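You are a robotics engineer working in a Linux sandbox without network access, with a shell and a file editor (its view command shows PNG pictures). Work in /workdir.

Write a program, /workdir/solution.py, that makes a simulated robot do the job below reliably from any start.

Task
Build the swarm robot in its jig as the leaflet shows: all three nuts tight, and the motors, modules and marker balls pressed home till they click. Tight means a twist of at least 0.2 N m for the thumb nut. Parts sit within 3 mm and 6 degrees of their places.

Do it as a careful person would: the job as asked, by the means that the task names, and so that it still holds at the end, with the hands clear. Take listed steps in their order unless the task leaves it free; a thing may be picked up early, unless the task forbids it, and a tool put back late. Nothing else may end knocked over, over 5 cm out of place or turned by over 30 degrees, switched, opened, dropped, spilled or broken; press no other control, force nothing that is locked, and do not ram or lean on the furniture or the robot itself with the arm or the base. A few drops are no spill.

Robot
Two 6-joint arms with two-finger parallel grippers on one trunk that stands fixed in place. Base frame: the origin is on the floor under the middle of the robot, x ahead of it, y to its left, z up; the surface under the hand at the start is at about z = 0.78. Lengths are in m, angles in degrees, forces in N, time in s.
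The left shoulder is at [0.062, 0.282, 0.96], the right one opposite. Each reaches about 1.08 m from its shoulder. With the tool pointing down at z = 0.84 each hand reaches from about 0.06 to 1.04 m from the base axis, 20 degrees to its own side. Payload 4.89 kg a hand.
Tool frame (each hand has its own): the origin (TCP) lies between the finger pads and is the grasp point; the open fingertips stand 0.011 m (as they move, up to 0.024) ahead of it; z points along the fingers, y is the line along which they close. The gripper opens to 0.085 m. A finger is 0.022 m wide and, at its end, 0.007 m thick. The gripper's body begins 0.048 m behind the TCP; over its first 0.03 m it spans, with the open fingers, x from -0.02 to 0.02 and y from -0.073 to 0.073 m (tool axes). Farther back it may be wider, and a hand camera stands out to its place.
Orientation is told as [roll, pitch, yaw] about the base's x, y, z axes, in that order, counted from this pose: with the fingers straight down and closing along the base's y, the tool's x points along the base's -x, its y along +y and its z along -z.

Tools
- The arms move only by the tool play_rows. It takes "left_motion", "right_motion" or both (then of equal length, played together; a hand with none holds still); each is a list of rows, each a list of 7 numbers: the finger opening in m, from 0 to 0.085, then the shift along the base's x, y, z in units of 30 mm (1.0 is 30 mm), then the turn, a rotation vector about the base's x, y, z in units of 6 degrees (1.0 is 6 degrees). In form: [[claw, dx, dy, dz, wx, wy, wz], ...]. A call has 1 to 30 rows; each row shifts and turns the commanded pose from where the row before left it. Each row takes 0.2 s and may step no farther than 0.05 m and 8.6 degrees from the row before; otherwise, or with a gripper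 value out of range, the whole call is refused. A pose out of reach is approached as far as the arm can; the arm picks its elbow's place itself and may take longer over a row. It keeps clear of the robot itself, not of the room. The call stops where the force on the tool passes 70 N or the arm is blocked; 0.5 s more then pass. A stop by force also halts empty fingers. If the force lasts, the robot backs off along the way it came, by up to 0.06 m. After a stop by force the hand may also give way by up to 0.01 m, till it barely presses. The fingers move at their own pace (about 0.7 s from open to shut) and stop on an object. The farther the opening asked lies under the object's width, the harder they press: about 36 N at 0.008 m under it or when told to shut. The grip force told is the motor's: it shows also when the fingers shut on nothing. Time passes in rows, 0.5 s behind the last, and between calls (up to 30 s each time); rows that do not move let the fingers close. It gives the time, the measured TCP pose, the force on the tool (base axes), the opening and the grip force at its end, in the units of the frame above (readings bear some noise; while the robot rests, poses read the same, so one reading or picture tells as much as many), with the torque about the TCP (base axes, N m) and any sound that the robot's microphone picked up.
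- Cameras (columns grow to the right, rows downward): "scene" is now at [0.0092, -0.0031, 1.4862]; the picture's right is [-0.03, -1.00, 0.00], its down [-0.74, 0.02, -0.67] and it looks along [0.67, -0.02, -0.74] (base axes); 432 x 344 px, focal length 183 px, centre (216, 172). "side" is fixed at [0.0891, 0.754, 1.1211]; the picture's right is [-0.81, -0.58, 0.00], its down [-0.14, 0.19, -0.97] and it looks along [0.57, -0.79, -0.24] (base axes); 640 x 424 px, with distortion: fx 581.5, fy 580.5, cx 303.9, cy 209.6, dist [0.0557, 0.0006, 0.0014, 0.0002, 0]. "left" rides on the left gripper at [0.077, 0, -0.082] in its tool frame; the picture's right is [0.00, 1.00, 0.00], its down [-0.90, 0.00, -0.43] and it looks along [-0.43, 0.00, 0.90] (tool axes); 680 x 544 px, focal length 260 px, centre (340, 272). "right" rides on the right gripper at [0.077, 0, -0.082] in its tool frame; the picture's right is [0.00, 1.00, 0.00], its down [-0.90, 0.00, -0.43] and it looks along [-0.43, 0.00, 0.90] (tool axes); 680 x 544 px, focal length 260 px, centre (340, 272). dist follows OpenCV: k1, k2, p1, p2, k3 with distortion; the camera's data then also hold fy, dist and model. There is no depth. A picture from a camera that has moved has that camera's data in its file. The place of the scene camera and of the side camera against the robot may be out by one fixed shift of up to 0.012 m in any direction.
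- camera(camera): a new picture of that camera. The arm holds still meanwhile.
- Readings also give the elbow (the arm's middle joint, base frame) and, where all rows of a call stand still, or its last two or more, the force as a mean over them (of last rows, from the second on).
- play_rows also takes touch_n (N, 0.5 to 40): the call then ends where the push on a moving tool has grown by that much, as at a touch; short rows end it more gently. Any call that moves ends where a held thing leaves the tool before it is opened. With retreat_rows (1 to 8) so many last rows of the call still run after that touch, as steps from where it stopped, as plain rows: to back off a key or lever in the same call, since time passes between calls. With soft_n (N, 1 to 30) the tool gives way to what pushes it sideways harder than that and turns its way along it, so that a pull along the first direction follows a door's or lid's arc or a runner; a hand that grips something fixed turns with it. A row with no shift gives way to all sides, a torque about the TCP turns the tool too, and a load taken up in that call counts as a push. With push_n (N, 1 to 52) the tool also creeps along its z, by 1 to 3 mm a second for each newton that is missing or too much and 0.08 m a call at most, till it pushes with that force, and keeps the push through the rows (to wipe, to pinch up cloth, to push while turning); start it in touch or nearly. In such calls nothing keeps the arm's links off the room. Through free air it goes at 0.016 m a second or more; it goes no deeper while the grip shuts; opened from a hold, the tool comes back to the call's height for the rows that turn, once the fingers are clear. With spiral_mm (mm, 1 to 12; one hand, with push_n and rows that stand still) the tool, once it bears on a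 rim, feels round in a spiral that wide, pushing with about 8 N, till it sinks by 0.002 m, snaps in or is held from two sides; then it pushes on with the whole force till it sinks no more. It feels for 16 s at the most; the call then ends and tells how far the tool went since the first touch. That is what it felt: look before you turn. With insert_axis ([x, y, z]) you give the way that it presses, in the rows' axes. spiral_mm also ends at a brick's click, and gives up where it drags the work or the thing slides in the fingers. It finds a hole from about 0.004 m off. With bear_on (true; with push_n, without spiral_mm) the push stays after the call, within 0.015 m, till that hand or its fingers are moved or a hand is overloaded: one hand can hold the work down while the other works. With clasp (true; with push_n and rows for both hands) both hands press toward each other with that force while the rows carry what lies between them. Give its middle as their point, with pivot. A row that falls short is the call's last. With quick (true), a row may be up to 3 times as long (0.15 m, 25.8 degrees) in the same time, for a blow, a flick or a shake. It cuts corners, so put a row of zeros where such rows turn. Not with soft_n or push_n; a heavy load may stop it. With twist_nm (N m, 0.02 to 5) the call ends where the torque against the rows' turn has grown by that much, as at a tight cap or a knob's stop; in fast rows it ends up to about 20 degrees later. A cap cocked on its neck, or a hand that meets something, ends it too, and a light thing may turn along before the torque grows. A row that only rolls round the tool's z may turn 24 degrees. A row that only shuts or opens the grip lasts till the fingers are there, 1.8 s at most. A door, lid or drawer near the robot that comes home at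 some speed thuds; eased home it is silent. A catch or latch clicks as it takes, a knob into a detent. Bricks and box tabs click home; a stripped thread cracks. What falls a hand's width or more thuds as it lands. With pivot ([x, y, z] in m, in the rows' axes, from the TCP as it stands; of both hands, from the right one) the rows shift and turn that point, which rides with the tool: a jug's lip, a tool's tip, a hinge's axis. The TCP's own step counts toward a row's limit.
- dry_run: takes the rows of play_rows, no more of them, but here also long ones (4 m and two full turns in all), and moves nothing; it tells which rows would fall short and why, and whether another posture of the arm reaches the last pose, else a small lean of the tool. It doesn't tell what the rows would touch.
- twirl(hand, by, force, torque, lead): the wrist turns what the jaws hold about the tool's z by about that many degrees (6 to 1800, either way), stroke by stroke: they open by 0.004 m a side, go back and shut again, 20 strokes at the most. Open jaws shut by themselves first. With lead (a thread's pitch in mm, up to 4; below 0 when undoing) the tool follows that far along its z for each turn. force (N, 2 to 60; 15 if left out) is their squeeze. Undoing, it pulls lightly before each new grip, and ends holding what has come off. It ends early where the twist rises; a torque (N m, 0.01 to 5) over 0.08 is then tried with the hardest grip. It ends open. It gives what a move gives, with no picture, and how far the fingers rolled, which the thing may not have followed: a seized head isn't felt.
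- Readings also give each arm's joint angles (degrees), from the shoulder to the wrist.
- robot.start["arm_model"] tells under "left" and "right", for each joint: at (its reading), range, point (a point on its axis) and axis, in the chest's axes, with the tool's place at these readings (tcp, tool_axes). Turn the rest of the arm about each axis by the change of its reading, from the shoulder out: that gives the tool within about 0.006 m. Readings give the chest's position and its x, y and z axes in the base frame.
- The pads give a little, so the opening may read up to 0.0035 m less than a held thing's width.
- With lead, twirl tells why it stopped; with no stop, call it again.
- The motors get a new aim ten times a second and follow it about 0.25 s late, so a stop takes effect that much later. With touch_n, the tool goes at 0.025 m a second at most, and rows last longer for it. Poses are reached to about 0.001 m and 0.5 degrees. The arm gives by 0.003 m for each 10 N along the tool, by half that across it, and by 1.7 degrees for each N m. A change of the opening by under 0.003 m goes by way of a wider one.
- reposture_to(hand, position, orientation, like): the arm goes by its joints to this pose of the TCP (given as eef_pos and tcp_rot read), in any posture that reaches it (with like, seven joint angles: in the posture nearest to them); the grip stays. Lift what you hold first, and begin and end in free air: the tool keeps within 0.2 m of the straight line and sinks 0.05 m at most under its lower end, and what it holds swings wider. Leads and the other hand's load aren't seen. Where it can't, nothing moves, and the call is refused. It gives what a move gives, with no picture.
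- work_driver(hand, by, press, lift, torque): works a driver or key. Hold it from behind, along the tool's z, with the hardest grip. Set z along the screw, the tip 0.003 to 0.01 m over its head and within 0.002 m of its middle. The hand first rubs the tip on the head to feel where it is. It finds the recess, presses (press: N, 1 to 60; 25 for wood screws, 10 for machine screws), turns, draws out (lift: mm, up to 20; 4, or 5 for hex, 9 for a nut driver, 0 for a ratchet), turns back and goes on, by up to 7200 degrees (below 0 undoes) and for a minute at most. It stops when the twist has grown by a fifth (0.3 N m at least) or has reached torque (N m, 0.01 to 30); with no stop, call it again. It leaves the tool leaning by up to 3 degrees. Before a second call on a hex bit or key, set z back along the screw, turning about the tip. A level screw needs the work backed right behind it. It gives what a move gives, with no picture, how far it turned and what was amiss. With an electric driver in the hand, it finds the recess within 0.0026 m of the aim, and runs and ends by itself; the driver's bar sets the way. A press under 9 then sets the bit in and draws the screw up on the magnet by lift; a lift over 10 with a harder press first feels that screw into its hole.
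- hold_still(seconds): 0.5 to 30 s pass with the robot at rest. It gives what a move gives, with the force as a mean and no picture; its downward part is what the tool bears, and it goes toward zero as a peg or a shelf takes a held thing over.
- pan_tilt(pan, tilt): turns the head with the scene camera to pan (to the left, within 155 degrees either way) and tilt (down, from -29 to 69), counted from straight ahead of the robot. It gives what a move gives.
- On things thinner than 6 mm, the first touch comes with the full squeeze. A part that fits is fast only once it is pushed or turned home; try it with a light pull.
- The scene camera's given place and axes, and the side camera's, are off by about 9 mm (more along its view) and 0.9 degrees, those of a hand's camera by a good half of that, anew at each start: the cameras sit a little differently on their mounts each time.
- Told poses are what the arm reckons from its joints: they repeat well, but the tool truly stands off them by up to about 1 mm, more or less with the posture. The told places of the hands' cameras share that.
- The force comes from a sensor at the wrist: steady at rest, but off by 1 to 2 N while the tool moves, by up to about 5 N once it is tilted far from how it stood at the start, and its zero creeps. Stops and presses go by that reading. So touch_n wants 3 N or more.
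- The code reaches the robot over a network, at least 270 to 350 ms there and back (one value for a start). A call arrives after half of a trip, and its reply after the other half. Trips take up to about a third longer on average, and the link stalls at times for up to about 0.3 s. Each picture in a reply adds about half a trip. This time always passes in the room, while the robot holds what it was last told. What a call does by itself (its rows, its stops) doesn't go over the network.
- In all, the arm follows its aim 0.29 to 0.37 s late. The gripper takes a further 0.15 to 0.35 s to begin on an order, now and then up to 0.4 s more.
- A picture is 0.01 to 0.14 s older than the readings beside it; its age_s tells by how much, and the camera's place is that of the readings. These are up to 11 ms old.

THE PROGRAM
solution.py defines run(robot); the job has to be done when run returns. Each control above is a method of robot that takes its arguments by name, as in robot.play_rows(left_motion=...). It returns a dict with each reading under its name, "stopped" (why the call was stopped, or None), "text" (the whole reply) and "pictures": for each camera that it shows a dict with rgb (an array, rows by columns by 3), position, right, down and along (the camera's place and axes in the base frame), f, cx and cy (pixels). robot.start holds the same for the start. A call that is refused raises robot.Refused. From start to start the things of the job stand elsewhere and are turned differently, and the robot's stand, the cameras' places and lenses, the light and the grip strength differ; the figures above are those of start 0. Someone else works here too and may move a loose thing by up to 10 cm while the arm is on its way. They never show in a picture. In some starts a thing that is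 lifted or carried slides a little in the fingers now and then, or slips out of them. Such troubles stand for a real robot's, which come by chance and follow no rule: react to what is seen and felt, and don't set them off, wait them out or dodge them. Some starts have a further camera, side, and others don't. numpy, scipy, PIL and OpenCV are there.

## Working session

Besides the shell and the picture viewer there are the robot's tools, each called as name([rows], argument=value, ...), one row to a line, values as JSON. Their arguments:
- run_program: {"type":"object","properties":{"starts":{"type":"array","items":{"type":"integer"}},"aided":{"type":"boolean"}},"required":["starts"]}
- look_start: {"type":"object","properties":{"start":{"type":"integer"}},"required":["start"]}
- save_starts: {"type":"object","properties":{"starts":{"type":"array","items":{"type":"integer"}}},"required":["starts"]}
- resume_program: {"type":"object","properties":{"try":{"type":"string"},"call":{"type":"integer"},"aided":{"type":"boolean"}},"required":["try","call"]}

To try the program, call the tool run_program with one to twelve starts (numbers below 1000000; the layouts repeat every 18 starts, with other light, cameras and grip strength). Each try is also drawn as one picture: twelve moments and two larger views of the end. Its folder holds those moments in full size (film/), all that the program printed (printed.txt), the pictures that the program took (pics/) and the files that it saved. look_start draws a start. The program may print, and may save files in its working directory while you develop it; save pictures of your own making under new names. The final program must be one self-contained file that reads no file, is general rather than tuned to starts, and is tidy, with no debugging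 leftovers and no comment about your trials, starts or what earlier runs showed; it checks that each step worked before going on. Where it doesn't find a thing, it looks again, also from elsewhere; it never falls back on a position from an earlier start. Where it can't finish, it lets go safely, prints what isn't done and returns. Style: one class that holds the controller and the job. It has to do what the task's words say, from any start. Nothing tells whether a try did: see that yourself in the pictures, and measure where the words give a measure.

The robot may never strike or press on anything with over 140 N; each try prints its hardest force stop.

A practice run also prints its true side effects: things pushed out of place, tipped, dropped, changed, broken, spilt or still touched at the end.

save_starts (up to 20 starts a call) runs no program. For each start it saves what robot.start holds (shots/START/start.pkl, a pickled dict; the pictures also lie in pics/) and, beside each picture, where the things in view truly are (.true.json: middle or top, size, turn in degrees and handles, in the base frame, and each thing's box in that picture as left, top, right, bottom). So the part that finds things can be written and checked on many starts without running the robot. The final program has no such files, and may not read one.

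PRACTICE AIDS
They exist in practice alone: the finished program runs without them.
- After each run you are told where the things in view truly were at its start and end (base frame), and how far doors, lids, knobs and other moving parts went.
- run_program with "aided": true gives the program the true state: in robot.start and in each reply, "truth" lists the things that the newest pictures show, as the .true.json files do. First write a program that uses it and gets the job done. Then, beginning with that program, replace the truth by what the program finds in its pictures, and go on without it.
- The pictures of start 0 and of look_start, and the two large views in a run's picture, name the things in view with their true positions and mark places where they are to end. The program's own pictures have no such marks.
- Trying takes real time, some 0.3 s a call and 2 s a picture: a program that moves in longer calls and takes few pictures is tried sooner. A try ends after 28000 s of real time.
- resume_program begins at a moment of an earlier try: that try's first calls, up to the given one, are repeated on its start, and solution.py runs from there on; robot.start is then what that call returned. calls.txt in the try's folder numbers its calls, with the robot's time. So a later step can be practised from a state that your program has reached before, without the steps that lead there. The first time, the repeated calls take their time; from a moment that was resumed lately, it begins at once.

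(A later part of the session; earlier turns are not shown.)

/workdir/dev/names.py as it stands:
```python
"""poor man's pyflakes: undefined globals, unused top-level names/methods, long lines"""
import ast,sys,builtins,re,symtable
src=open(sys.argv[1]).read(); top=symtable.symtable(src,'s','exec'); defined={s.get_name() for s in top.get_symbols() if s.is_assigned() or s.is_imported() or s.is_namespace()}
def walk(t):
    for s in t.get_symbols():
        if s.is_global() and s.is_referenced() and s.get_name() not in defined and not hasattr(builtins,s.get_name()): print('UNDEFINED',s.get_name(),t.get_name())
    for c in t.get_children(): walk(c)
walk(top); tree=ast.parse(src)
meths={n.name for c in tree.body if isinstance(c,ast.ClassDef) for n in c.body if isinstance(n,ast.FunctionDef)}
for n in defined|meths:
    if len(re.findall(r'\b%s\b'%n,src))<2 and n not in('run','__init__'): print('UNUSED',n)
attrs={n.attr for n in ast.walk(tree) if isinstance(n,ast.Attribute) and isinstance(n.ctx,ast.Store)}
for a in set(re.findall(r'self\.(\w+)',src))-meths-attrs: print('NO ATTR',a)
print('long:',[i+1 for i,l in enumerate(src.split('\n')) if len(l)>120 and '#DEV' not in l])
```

```bash
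cd /workdir && cp solution.py dev/good/sol_033.py && rm -rf dev/good/src_033 && cp -r dev/src dev/good/src_033 && ls && ls dev dev/src && wc -l solution.py && cat dev/final.sh
```

```text
dev
pics
runs
shots
showtruth.py
solution.py
start0
dev:
aid.py
base.py
build.sh
bumps.py
cal0.py
collect.py
data.py
dropper.py
e1.py
e2.py
e3.py
ed.py
fake.py
final.sh
g1.py
g2.py
g3.py
g4.py
geo.py
good
hands.py
lg.sh
logw.py
mont.py
mover.py
n1.py
n2.py
n3.py
names.py
notwirl.py
o.png
plan.py
probe.py
shape.py
sol.py
src
stats.py
stock
t.py
t10.py
t11.py
t12.py
t13.py
t14.py
t15.py
t16.py
t17.py
t18.py
t19.py
t2.py
t20.py
t21.py
t22.py
t23.py
t24.py
t25.py
t26.py
t27.py
t28.py
t29.py
t3.py
t30.py
t31.py
t32.py
t33.py
t34.py
t35.py
t36.py
t37.py
t38.py
t4.py
t5.py
t6.py
t7.py
t8.py
t9.py
tq.py
util.py
v1.py

dev/src:
00_head.py
10_geometry.py
20_kit.py
30_arm.py
40_pictures.py
50_fitting.py
60_motion.py
70_finding.py
80_handling.py
1585 solution.py
#!/bin/bash
cd /workdir; cat dev/src/*.py > dev/sol.py; grep -v '#DEV' dev/sol.py | python3 -c "
import sys,re
s=sys.stdin.read(); s=re.sub(r'\n{4,}','\n\n\n',s); s=re.sub(r'\n+(# -{20,})',r'\n\n\n\1',s); sys.stdout.write(s)" > solution.py; python3 -m py_compile solution.py; rm -rf __pycache__; python3 dev/names.py solution.py; wc -l solution.py
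```

```bash
cd /workdir && sed -n 1,520p solution.py
```

```text
"""Builds the swarm robot in its jig, step by step as the leaflet shows.

Lengths are in mm and angles in degrees, and poses are 4 x 4 matrices; metres
appear only where the robot is spoken to. Everything is found with the hand
cameras, by fitting solid models of the kit's parts to their pictures.
"""
import contextlib
import functools
import itertools
import operator
from types import SimpleNamespace as Record

import cv2
import numpy as np
from numpy.linalg import inv, norm
from scipy.optimize import least_squares
from scipy.spatial import ConvexHull
from scipy.spatial.distance import cdist
from scipy.spatial.transform import Rotation

cv2.setNumThreads(1)


# ---------------------------------------------------------------- geometry

UP = np.array([0.0, 0.0, 1.0])
FINGERS_DOWN = np.diag([-1.0, 1.0, -1.0, 1.0])
FIRST = operator.itemgetter(0)


def shift(x=0.0, y=0.0, z=0.0):
    pose = np.eye(4)
    pose[:3, 3] = x, y, z
    return pose


def turn(x=0.0, y=0.0, z=0.0):
    """The pose that turns by this rotation vector."""
    pose = np.eye(4)
    pose[:3, :3] = cv2.Rodrigues(np.radians([x, y, z]))[0]
    return pose


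def place(pose, points):
    return np.asarray(points, float) @ pose[:3, :3].T + pose[:3, 3]


def moved_to(pose, position):
    pose = pose.copy()
    pose[:3, 3] = position
    return pose


def unit(vectors):
    return vectors / np.maximum(norm(vectors, axis=-1, keepdims=True), 1e-12)


def angle(a, b):
    return np.degrees(np.arccos(np.clip(unit(a) @ unit(b), -1, 1)))


def swing(a, b):
    """The shortest rotation vector that takes direction a to direction b."""
    return unit(np.cross(a, b)) * angle(a, b)


def tilt(pose):
    return angle(pose[:3, 2], UP)


def heading(vector):
    return np.degrees(np.arctan2(vector[1], vector[0]))


def wrapped(degrees):
    return (degrees + 180) % 360 - 180


def step_between(a, b):
    """The shift and the rotation vector, in base axes, from pose a to pose b."""
    return b[:3, 3] - a[:3, 3], Rotation.from_matrix(b[:3, :3] @ a[:3, :3].T).as_rotvec(degrees=True)


def distance(a, b):
    return norm(a[:3, 3] - b[:3, 3])


def directions(count):
    """Unit vectors spread evenly over the sphere."""
    z = (np.arange(count) + 0.5) / count * 2 - 1
    around = np.arange(count) * np.pi * (3 - np.sqrt(5))
    return np.c_[np.sqrt(1 - z * z) * np.cos(around), np.sqrt(1 - z * z) * np.sin(around), z]


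def solid(colour, *point_sets):
    """The convex solid that spans these points."""
    points = np.concatenate(point_sets)
    return Record(colour=colour, points=points, planes=np.unique(ConvexHull(points).equations.round(5), axis=0))


def box(centre, size, rounding=0.0):
    corners = np.array(list(itertools.product((-1, 1), repeat=3)))
    bulge = unit(np.array(list(itertools.product((0.0, 1.0), repeat=3))[1:])) if rounding else np.zeros((1, 3))
    return (centre + corners[:, None] * (np.array(size) / 2 + rounding * (bulge - 1))).reshape(-1, 3)


def cylinder(diameter, low, high, at=(0, 0), sides=24):
    around = np.arange(sides) * 2 * np.pi / sides
    ring = np.array(at) + diameter / 2 * np.c_[np.cos(around), np.sin(around)]
    return np.concatenate([np.c_[ring, np.full(sides, z)] for z in (low, high)])


def wheel(diameter, low, high):
    """A cylinder along x."""
    return cylinder(diameter, low, high, sides=32)[:, [2, 0, 1]]


def box_surface(low, high, spacing):
    """Points that cover the faces of a box."""
    axes = [np.linspace(a, b, int(np.ceil(abs(b - a) / spacing)) + 1) for a, b in zip(low, high)]
    points = np.stack(np.meshgrid(*axes), -1).reshape(-1, 3)
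    return points[(np.isclose(points, low) | np.isclose(points, high)).any(1)]


def surface(block, spacing):
    """Points that cover the faces of a solid."""
    low, high = block.points.min(0), block.points.max(0)
    middle = (low + high) / 2
    spokes = box_surface(low, high, spacing) - middle
    overshoot = spokes @ block.planes[:, :3].T / -(block.planes @ (*middle, 1))
    return middle + spokes / overshoot.max(1, keepdims=True)


# ---------------------------------------------------------------- the kit
# The frames of the jig and of the chassis lie on the table, under the middle of the
# chassis; the board's lies in the middle of its upper face. A loose part's z points
# up once it is fitted, and its first solid is the one that it is recognised by.

STUDS = np.array([(62.0, 50.0), (62.0, -50.0), (-62.0, 0.0)])
POSTS = ((68, 0, 26), (-62, 52, 20), (-62, -52, 32))
CORNERS = tuple(itertools.product((-1, 1), repeat=2))
MAT_TOP, PLATE_TOP, STUD_TOP = 9.0, 25.0, 73.0
BOARD_AT_REST = shift(0, -185, 21.3)
BOARD_FITTED = 63.4
HEAT_SINK_TOP = np.array([8.0, 0.0, 20.0])
THREAD_LENGTH, THREAD_PITCH = 6.0, 1.0

MAT = [solid("mat", box((0, 0, MAT_TOP / 2), (260, 800, MAT_TOP)))]
FIXTURES = [
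    *(solid("black", box((x * 75.5, y * 59, 17.7), (24.5, 25, 17.4))) for x, y in CORNERS),
    *(solid("black", box((75, y, 15), (18, 40, 12))) for y in (215, -345)),
    *(solid("black", box((x, y, 13), (17, 31.5, 8))) for x, y in ((-60, 345), (-75, -360))),
    *(solid("black", box((x, -185, 14), (8, 104, 10))) for x in (-35, 35)),
    *(solid("steel", cylinder(4.5, MAT_TOP, 19.5, (0, y), 8)) for y in (150, 210, 270)),
    *(solid("steel", cylinder(3, MAT_TOP, 13.5, at, 8)) for at in ((0, -300), (0, -360), (-75, -300))),
]
CHASSIS = [
    solid("orange", *(cylinder(15.8, 21.5, PLATE_TOP, (x * 72, y * 56), 16) for x, y in CORNERS)),
    solid("red", box((-22, 36.7, 28.6), (26.6, 51, 7.2))),
    solid("blue", box((-22, -36.7, 28.6), (26.6, 51, 7.2))),
    solid("orange", box((33, 0, 27.8), (40.4, 79.6, 5.6))),
    *(solid("steel", cylinder(5.8, PLATE_TOP, STUD_TOP - 2, at, 12), cylinder(3.5, PLATE_TOP, STUD_TOP - 0.4, at, 12))
      for at in STUDS),
]
BOARD = [
    solid("board", box((0, 0, -0.15), (155.8, 123.6, 0.3))),
    solid("steel", box((8, 0, 10), (25.9, 25.9, 20))),
    solid("purple", box((0, 42, 4), (12.8, 25.7, 8))),
    solid("yellow", box((0, -42, 4), (12.8, 25.7, 8))),
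    *(solid("black", cylinder(7.9, 0, top, (x, y), 12)) for x, y, top in POSTS),
    *(solid("steel", cylinder(4, top, top + 5.8, (x, y), 8)) for x, y, top in POSTS),
    *(solid("yellow", cylinder(15, 0, 0.1, at)) for at in STUDS),
]
BATTERY = [solid("lime", box((0, -11.3, 10), (71.6, 11.2, 2.4), 1)),
           solid("black", box((0, 0, 0), (71.8, 33.8, 22), 3))]
SPACER = [solid("steel", cylinder(14, -17.3, 17.3), cylinder(12.6, -18, 18)),
          solid("black", cylinder(7.1, 18, 18.1, sides=16)), solid("black", cylinder(7.1, -18.1, -18, sides=16))]
NUT = [solid("brass", cylinder(25.4, -4.5, 4.5, sides=32)), solid("brass", cylinder(13, -8.7, -4.5)),
       solid("black", cylinder(7.2, 4.5, 4.6, sides=16)), solid("black", cylinder(6.8, -8.8, -8.7, sides=16))]
BALL = [solid("grey", 9.5 * directions(150)), solid("black", cylinder(13, -16.5, -6))]
LEAFLET_LEAN, LEAFLET_WIDTH = turn(y=29.7), 420
LEAFLET = [solid("paper", box((x / 2 + 97, 0, x * 0.88 + 9), (200 - x, LEAFLET_WIDTH + 10, x * 1.76 + 18)))
           for x in range(0, 145, 5)]


def motor(colour):
    return [solid(colour, box((0, 0, 0), (23.8, 19.8, 19.8), 1)), solid("steel", box((-20.5, 0, 0), (17, 19, 19), 3)),
            solid("black", box((-30.6, 0, 0), (2.4, 19.5, 19.5))),
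            solid("black", wheel(44, 24.5, 31.5), wheel(41, 23, 33)),
            solid(colour, wheel(32, 22.7, 23)), solid(colour, wheel(32, 33, 33.3))]


def module(colour):
    return [solid(colour, box((0, 0, 0), (23.8, 12.8, 21.9), 1)), solid("brass", box((0, 0, -14), (17.5, 5, 6)))]


def spun(attitude, step, through=360):
    """The attitude, turned about the vertical in steps."""
    return [turn(z=yaw) @ attitude for yaw in range(0, through, step)]


def kind_of(name, solids, rests, holds, widths, entry, spins=(0,), flips=(0,), fastening=None):
    """A kind of part.

    rests: the attitudes in which it may be found lying; it is put down in the first.
    holds: points of which the pads must cover one; the first, when it goes to its seat.
    widths: its width for each yaw of the grip.
    entry: how far it goes down from where it meets its seat.
    spins, flips: the turns about its z and its x that make no difference to it.
    """
    cover = np.concatenate([surface(block, 2.5) for block in solids])
    return Record(name=name, solids=solids, rests=rests, holds=holds, widths=widths, entry=entry, spins=spins,
                  flips=flips, fastening=fastening, cover=cover, radius=norm(cover, axis=1).max(), standoff=0)


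def by_its_wheel(kind, roll):
    """A motor as it is taken by the rim of its wheel, to be laid flat again, rolled over by so much."""
    return changed(kind, holds=[(28, 0, 0)], widths={90: 10, 270: 10}, standoff=21,
                   rests=[kind.rests[0] @ turn(x=roll)])


def step_of(name, base, pose):
    return Record(kind=KINDS[name], base=base, pose=pose)


UPRIGHT = np.eye(4)
ALL_ROUND, QUARTERS = range(0, 360, 15), (0, 90, 180, 270)
MOTOR_RESTS = spun(turn(y=-12), 15) + spun(turn(y=90), 30, 90)
BATTERY_RESTS = spun(UPRIGHT, 10) + spun(turn(x=90), 15) + spun(turn(x=-90), 15)
MODULE_RESTS = spun(UPRIGHT, 20, 180) + spun(turn(y=90), 20) + spun(turn(x=90), 20) + spun(turn(x=180), 20, 180)
NUT_RESTS = [UPRIGHT, turn(x=180)] + spun(turn(y=20), 45) + spun(turn(y=42), 45) + spun(turn(y=90), 30)
BATTERY_HOLDS = [(0, 0, 4), (0, 0, -5), (18, 0, 0), (-18, 0, 0), (0, 9, 0), (0, -9, 0)]
MODULE_HOLDS = [(0, 0, 1), (0, 0, -7), (7, 0, 4), (-7, 0, 4), (0, 3, 4), (0, -3, 4)]
KINDS = {kind.name: kind for kind in (
    kind_of("circuit board", BOARD, [UPRIGHT], [(8, 0, 14.5)], dict.fromkeys(QUARTERS, 26), 12),
    *(kind_of(f"{colour} motor", motor(colour), MOTOR_RESTS, [(-2, 0, 7)], {0: 20, 180: 20}, 6,
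              flips=QUARTERS, fastening="click") for colour in ("red", "blue")),
    kind_of("battery", BATTERY, BATTERY_RESTS, BATTERY_HOLDS, {0: 34, 90: 72, 180: 34, 270: 72}, 5),
    *(kind_of(name, module(colour), MODULE_RESTS, MODULE_HOLDS, {0: 13, 90: 24, 180: 13, 270: 24}, 6, (0, 180),
              fastening="click") for name, colour in (("radio module", "purple"), ("sensor module", "yellow"))),
    kind_of("thumb nut", NUT, NUT_RESTS, [(0, 0, 1.5), (0, 0, -3)], dict.fromkeys(ALL_ROUND, 25), 10, ALL_ROUND,
            fastening="thread"),
    kind_of("marker ball", BALL, [UPRIGHT] + spun(turn(y=80), 30), [(0, 0, -1)], dict.fromkeys(ALL_ROUND, 19), 6,
            ALL_ROUND, fastening="click"),
    kind_of("spacer", SPACER, [UPRIGHT] + spun(turn(y=90), 15, 180), [(0, 0, 8), (0, 0, 14)],
            dict.fromkeys(ALL_ROUND, 14), 48, ALL_ROUND, flips=(0, 180)),
)}

# The leaflet's steps: which part goes on what, and where.
LOWER_DECK = [
    step_of("red motor", "chassis", shift(-22, 46.6, 36) @ turn(z=90)),
    step_of("blue motor", "chassis", shift(-22, -46.6, 36) @ turn(z=-90)),
    step_of("battery", "chassis", shift(33, 0, 36.5) @ turn(z=-90)),
    *(step_of("spacer", "chassis", shift(x, y, 43)) for x, y in STUDS),
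]
UPPER_DECK = [
    step_of("circuit board", "chassis", shift(z=BOARD_FITTED)),
    *(step_of("thumb nut", "chassis", shift(x, y, BOARD_FITTED + 8.6)) for x, y in STUDS),
    step_of("radio module", "board", shift(0, 42, 18.8) @ turn(z=90)),
    step_of("sensor module", "board", shift(0, -42, 18.8) @ turn(z=90)),
    *(step_of("marker ball", "board", shift(x, y, top + 16.8)) for x, y, top in POSTS),
]
STEPS = LOWER_DECK + UPPER_DECK


# ---------------------------------------------------------------- arm and gripper

HANDS = ("left", "right")
WIDE_OPEN, FINGER_WIDTH = 85.0, 22.0
LENS = np.array([76.9, 0.0, -81.45])
ROW_TURN = 8.0

# Where on the pads a held point may lie: the cost of it, how far off their middle, and how far from their tips.
PAD_PLACES = [(aside ** 2 / 4 + 2 * (6 - depth) ** 2, aside, depth)
              for aside in (0, -3, 3, -6, 6, -8.5, 8.5) for depth in (6, 4.5, 3, 1.5)]


def other(hand):
    return HANDS[1 - HANDS.index(hand)]


def fingertip(opening):
    """How far the fingertips stand ahead of the TCP at this opening."""
    return np.interp(opening, (20, 35, 50, 65, 75, 85), (24.2, 23.1, 21.1, 18.0, 15.0, 11.2))


def gripper_boxes(opening):
    """Boxes (low corner, high corner) in the tool frame round the fingers, and round the rest of the gripper."""
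    edge, half, tip = FINGER_WIDTH / 2, opening / 2, fingertip(opening)
    fingers, body = [], [((-42, -55, -150), (42, 55, -78)), ((40, -26, -125), (108, 26, -68)),
                         ((-20, -66, -80), (20, 66, tip - 60))]
    for side in (-1, 1):
        fingers += [((-edge, side * half, tip - 18), (edge, side * (half + 7.5), tip)),
                    ((-edge, side * half, tip - 38), (edge, side * (half + 14), tip - 18))]
        body.append(((-19, side * half, tip - 62), (19, side * (half + 32), tip - 38)))
    return fingers, body


@functools.lru_cache(maxsize=32)
def gripper_points(opening):
    """Points that cover the fingers closely, and the rest of the gripper coarsely."""
    return [np.concatenate([box_surface(low, high, spacing) for low, high in boxes])
            for boxes, spacing in zip(gripper_boxes(opening), (3, 10))]


def arm_from(model, chest):
    """The main measures of an arm, from the joints that the robot tells."""
    joint = (np.array(model["point"]) + chest) * 1000
    across, forward = np.array(model["axis"][1]), unit(np.array(model["axis"][5]))
    upper, fore = (norm(np.cross(joint[b] - joint[a], across)) for a, b in ((1, 3), (3, 4)))
    tcp = (np.array(model["tcp"]) + chest) * 1000
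    return Record(base=joint[0], side=(joint[5] - joint[0]) @ across, span=upper + fore,
                  link=abs((joint[6] - joint[5]) @ forward), hand=norm(np.cross(tcp - joint[5], forward)))


def posture(arm, pose):
    """How the arm stands with its tool at this pose."""
    x, y, z, position = pose[:3].T
    wrist = position - arm.hand * z
    bearing = heading(wrist - arm.base) - np.degrees(np.arcsin(arm.side / max(norm((wrist - arm.base)[:2]), 200)))
    across = turn(z=bearing)[:3, 1]
    forward = unit(np.cross(z, across))
    knee = wrist - arm.link * forward
    forearm_end = knee - arm.side * across
    return Record(bearing=bearing, roll=heading([-x @ forward, -y @ forward]), bend=angle(z, across),
                  slack=arm.span - norm(forearm_end - arm.base),
                  joints=np.array([wrist + 70 * z, wrist, wrist - 40 * z, knee, forearm_end]))


def in_reach(arm, stance, slack):
    """Whether the arm can stand so with some slack to spare, and clear of its own base, the trunk and the other arm."""
    wrist, crossing = stance.joints[1], -np.sign(arm.base[1]) * stance.joints[:, 1]
    return (slack < stance.slack < arm.span - 170 and abs(stance.roll) < 165 and 34 < stance.bend < 146
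            and norm((wrist - arm.base)[:2]) > 290 and wrist[0] > 230 and crossing.max() < 240)


def path_between(arm, start, goal, step, step_turn):
    """Poses from start to goal; the wrist rolls the way that keeps it off its end stop."""
    ends = []
    for pose in (start, goal):
        lean = swing(-UP, pose[:3, 2])
        stance = posture(arm, pose)
        about = stance.bearing + stance.roll
        yaw = about + wrapped(heading((turn(*-lean) @ pose @ FINGERS_DOWN)[:3, 0]) - about)
        ends.append(np.r_[pose[:3, 3], lean, yaw])
    change = ends[1] - ends[0]
    count = int(np.ceil(max(norm(change[:3]) / step, norm(change[3:]) / step_turn, 1)))
    return [shift(*at[:3]) @ turn(*at[3:6]) @ turn(z=at[6]) @ FINGERS_DOWN for at in np.linspace(*ends, count + 1)]


# ---------------------------------------------------------------- pictures


def view_from(picture):
    """A picture with the pose and the lens of its camera, and a mask of what the gripper leaves clear."""
    pose = shift(*np.asarray(picture["position"]) * 1000)
    pose[:3, :3] = Rotation.from_matrix(np.c_[picture["right"], picture["down"], picture["along"]]).as_matrix()
    rgb = np.ascontiguousarray(picture["rgb"], np.uint8)
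    return Record(rgb=rgb, pose=pose, f=picture["f"], centre=np.array([picture["cx"], picture["cy"]]) - 0.5,
                  clear=np.ones(rgb.shape[:2], np.uint8), gain=np.ones(3, np.float32))


def changed(record, **fields):
    return Record(**{**vars(record), **fields})


def project(view, points):
    local = (np.asarray(points, float) - view.pose[:3, 3]) @ view.pose[:3, :3]
    return view.centre + view.f * local[..., :2] / np.maximum(local[..., 2:], 1.0)


def sample(image, pixels, how=cv2.INTER_LINEAR):
    """The image at a row or a grid of pixels; zero outside it."""
    grid = np.clip(pixels, -9, 9999).astype(np.float32)
    return cv2.remap(image, grid, None, how) if grid.ndim == 3 else cv2.remap(image, grid[None], None, how)[0]


def plane_grid(frame, half_x, half_y, step):
    """A grid of points in the xy plane of a frame."""
    x, y = np.meshgrid(np.arange(-half_x, half_x + step / 2, step), np.arange(-half_y, half_y + step / 2, step),
                       indexing="ij")
    return place(frame, np.stack([x, y, np.zeros_like(x)], -1))


def paint(image, pixels, value):
    outline = cv2.convexHull(np.clip(pixels * 8, -1e5, 1e5).round().astype(np.int32))
    cv2.fillConvexPoly(image, outline, value, shift=3)


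def ring_likeness(view, centre, reach, step):
    """How much each point of a level grid round the centre looks like one of the board's gold rings."""
    radius = norm(plane_grid(np.eye(4), 10, 10, step), axis=-1)
    ring = cv2.GaussianBlur(np.select([radius < 4, radius < 7.5], [-0.4, 1.0]).astype(np.float32), (0, 0), 0.6 / step)
    red = sample(view.rgb, project(view, plane_grid(shift(*centre), reach + 10, reach + 10, step)), cv2.INTER_CUBIC)
    match = cv2.matchTemplate(red[..., 0].astype(np.float32), ring, cv2.TM_CCOEFF_NORMED)
    points = plane_grid(shift(*centre), reach, reach, step)
    clear = cv2.erode(view.clear, np.ones((25, 25), np.uint8), borderValue=0)
    return points, np.clip(match, 0, 1) * sample(clear, project(view, points))


def find_rings(view, board, reach, yaws):
    """The board's pose as one picture shows it, and the pixel of each ring that is seen well.

    The camera may truly sit well ahead of its told place or behind it, so several such places are tried.
    """
    ranked = []
    for moved in [changed(view, pose=view.pose @ shift(z=ahead)) for ahead in range(-32, 33, 8)]:
        points, match = ring_likeness(moved, board[:3, 3], reach + 85, 1.0)
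        match = cv2.blur(cv2.dilate(match ** 2, np.ones((7, 7), np.uint8)), (5, 5))
        for turned in [turn(z=heading(board[:3, 0]) + yaw) for yaw in yaws]:
            corners = (STUDS @ turned[:2, :2].T).round().astype(int) + 85
            total = sum(match[i:i + 2 * reach + 1, j:j + 2 * reach + 1] for i, j in corners)
            i, j = np.unravel_index(total.argmax(), total.shape)
            ranked.append((total[i, j], moved, moved_to(turned, points[i + 85, j + 85])))
    _, view, board = max(ranked, key=FIRST)
    rings = {}
    for number, at in enumerate(STUDS):
        points, match = ring_likeness(view, place(board, (*at, 0)), 8, 0.25)
        if match.max() > 0.72:
            weight = np.clip(match - match.max() + 0.03, 0, None)
            rings[number] = project(view, np.tensordot(weight, points, 2) / weight.sum(dtype=float))
    return board, rings


def solve_mount(sightings, board, height_known=False):
    """How a hand camera really sits, and where the board is, from its rings as seen from several sides."""
    def poses(x):
        return shift(*x[:3]) @ turn(*x[3:6]), board @ shift(*x[6:9]) @ turn(*x[9:])

    def misfit(x):
        mount, pose = poses(x)
        errors = [project(changed(view, pose=view.pose @ mount), place(pose, (*STUDS[number], 0))) - pixel
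                  for view, rings in sightings for number, pixel in rings.items()]
        return np.concatenate(errors + [x[:3] * 0.01, x[3:6] * 0.2, x[8:11] * (5 * height_known, 1, 1)])

    result = least_squares(misfit, np.zeros(12), loss="soft_l1", f_scale=0.3)
    return *poses(result.x), np.median(np.abs(result.fun))


def mask_gripper(view, tool, opening):
    fingers, body = gripper_boxes(opening)
    for low, high in fingers + body[2:]:
        points = place(tool, box_surface(low, high, 20))
        paint(view.clear, project(view, points[place(inv(view.pose), points)[:, 2] > 15]), 0)
    view.clear = cv2.erode(view.clear, np.ones((7, 7), np.uint8), borderValue=0)


def white_balance(rgb):
    """Gains that take the colour cast out of a picture whose surroundings are mostly grey."""
    pixels = rgb[(rgb.min(2) > 30) & (rgb.max(2) < 245)].astype(np.float32)
    return np.median(pixels[:, 1:2] / pixels, axis=0)


def burnt_share(rgb):
    return (np.asarray(rgb).min(2) > 250).mean()


# ---------------------------------------------------------------- fitting models to pictures

# Hue, leeway of the hue, and least saturation of the colours that tell parts apart.
HUES = {"red": (357, 12, 0.3), "orange": (20, 12, 0.3), "brass": (46, 14, 0.3), "yellow": (49, 14, 0.3),
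        "lime": (130, 25, 0.3), "board": (138, 25, 0.3), "blue": (214, 20, 0.55), "purple": (266, 22, 0.25)}
SURE, LIKELY, DOUBTFUL = 0.48, 0.37, 0.3
FIXED = 0.001


def share_of(colour, rgb):
    """How far each pixel has this colour, from 0 to 1."""
    hue, saturation, value = np.moveaxis(cv2.cvtColor(rgb.astype(np.float32), cv2.COLOR_RGB2HSV), -1, 0)
    middle, leeway, least = HUES[colour]
    return (np.clip(2 - np.abs(wrapped(hue - middle)) / leeway * 1.5, 0, 1)
            * np.clip((saturation * value / (value + 10) - least) / 0.16 + 0.5, 0, 1))


def hidden_by(block, points, eye):
    """Which points a solid hides from the eye."""
    start = points @ block.planes[:, :3].T + block.planes[:, 3] + 0.02
    rate = (eye - points) @ block.planes[:, :3].T + 1e-9
    crossing = -start / rate
    return np.where(rate < 0, crossing, 0).max(1).clip(0) < np.where(rate > 0, crossing, 1).min(1)


def outline(solids, pose, view, spacing):
    """Points along the outlines that a view shows of the solids, with their outward normals.

    Solids without a colour, at the end of the list, only hide the others.
    """
    eye = place(inv(pose), view.pose[:3, 3])
    points, normals, owners = [], [], []
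    for number, block in enumerate(solids):
        if block.colour is None:
            break
        hull = cv2.convexHull(project(view, place(pose, block.points)).astype(np.float32), returnPoints=False)[:, 0]
        corners = block.points[hull]
        sides = np.roll(corners, -1, 0) - corners
        across = np.cross(sides, unit(corners - eye))
        lengths = norm(across, axis=1) + 1e-9
        along = np.arange(min(spacing, lengths.sum()) / 2, lengths.sum(), spacing)
        side = np.searchsorted(lengths.cumsum(), along)
        points.append(corners[side] + sides[side] * (1 + (along - lengths.cumsum()[side]) / lengths[side])[:, None])
        normals.append(unit(across)[side])
        owners.append(np.full(len(side), number))
    points, normals, owners = map(np.concatenate, (points, normals, owners))
    hidden = np.any([hidden_by(block, points, eye) & (owners != n) for n, block in enumerate(solids)], axis=0)
    points = place(pose, points)
    seen = ~hidden & (sample(view.clear, project(view, points), cv2.INTER_NEAREST) > 0)
    return Record(points=points[seen], normals=normals[seen] @ pose[:3, :3].T, owners=owners[seen])


def outlines(solids, pose, views, spacing):
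    """Each view that shows anything of the solids, with their outline in it."""
    pairs = [(view, outline(solids, pose, view, spacing)) for view in views]
    return [(view, line) for view, line in pairs if len(line.points) > 2]


def edges_near(view, line, leeway):
    """How far outside each point of an outline the nearest parallel edge lies, and how distinct it is."""
    pixel = np.median(norm(line.points - view.pose[:3, 3], axis=1)) / view.f
    steps = np.arange(-round(7.5 * leeway / pixel) - 4, round(7.5 * leeway / pixel) + 5) * pixel / 3
    pixels = project(view, line.points[:, None] + steps[:, None] * line.normals[:, None])
```

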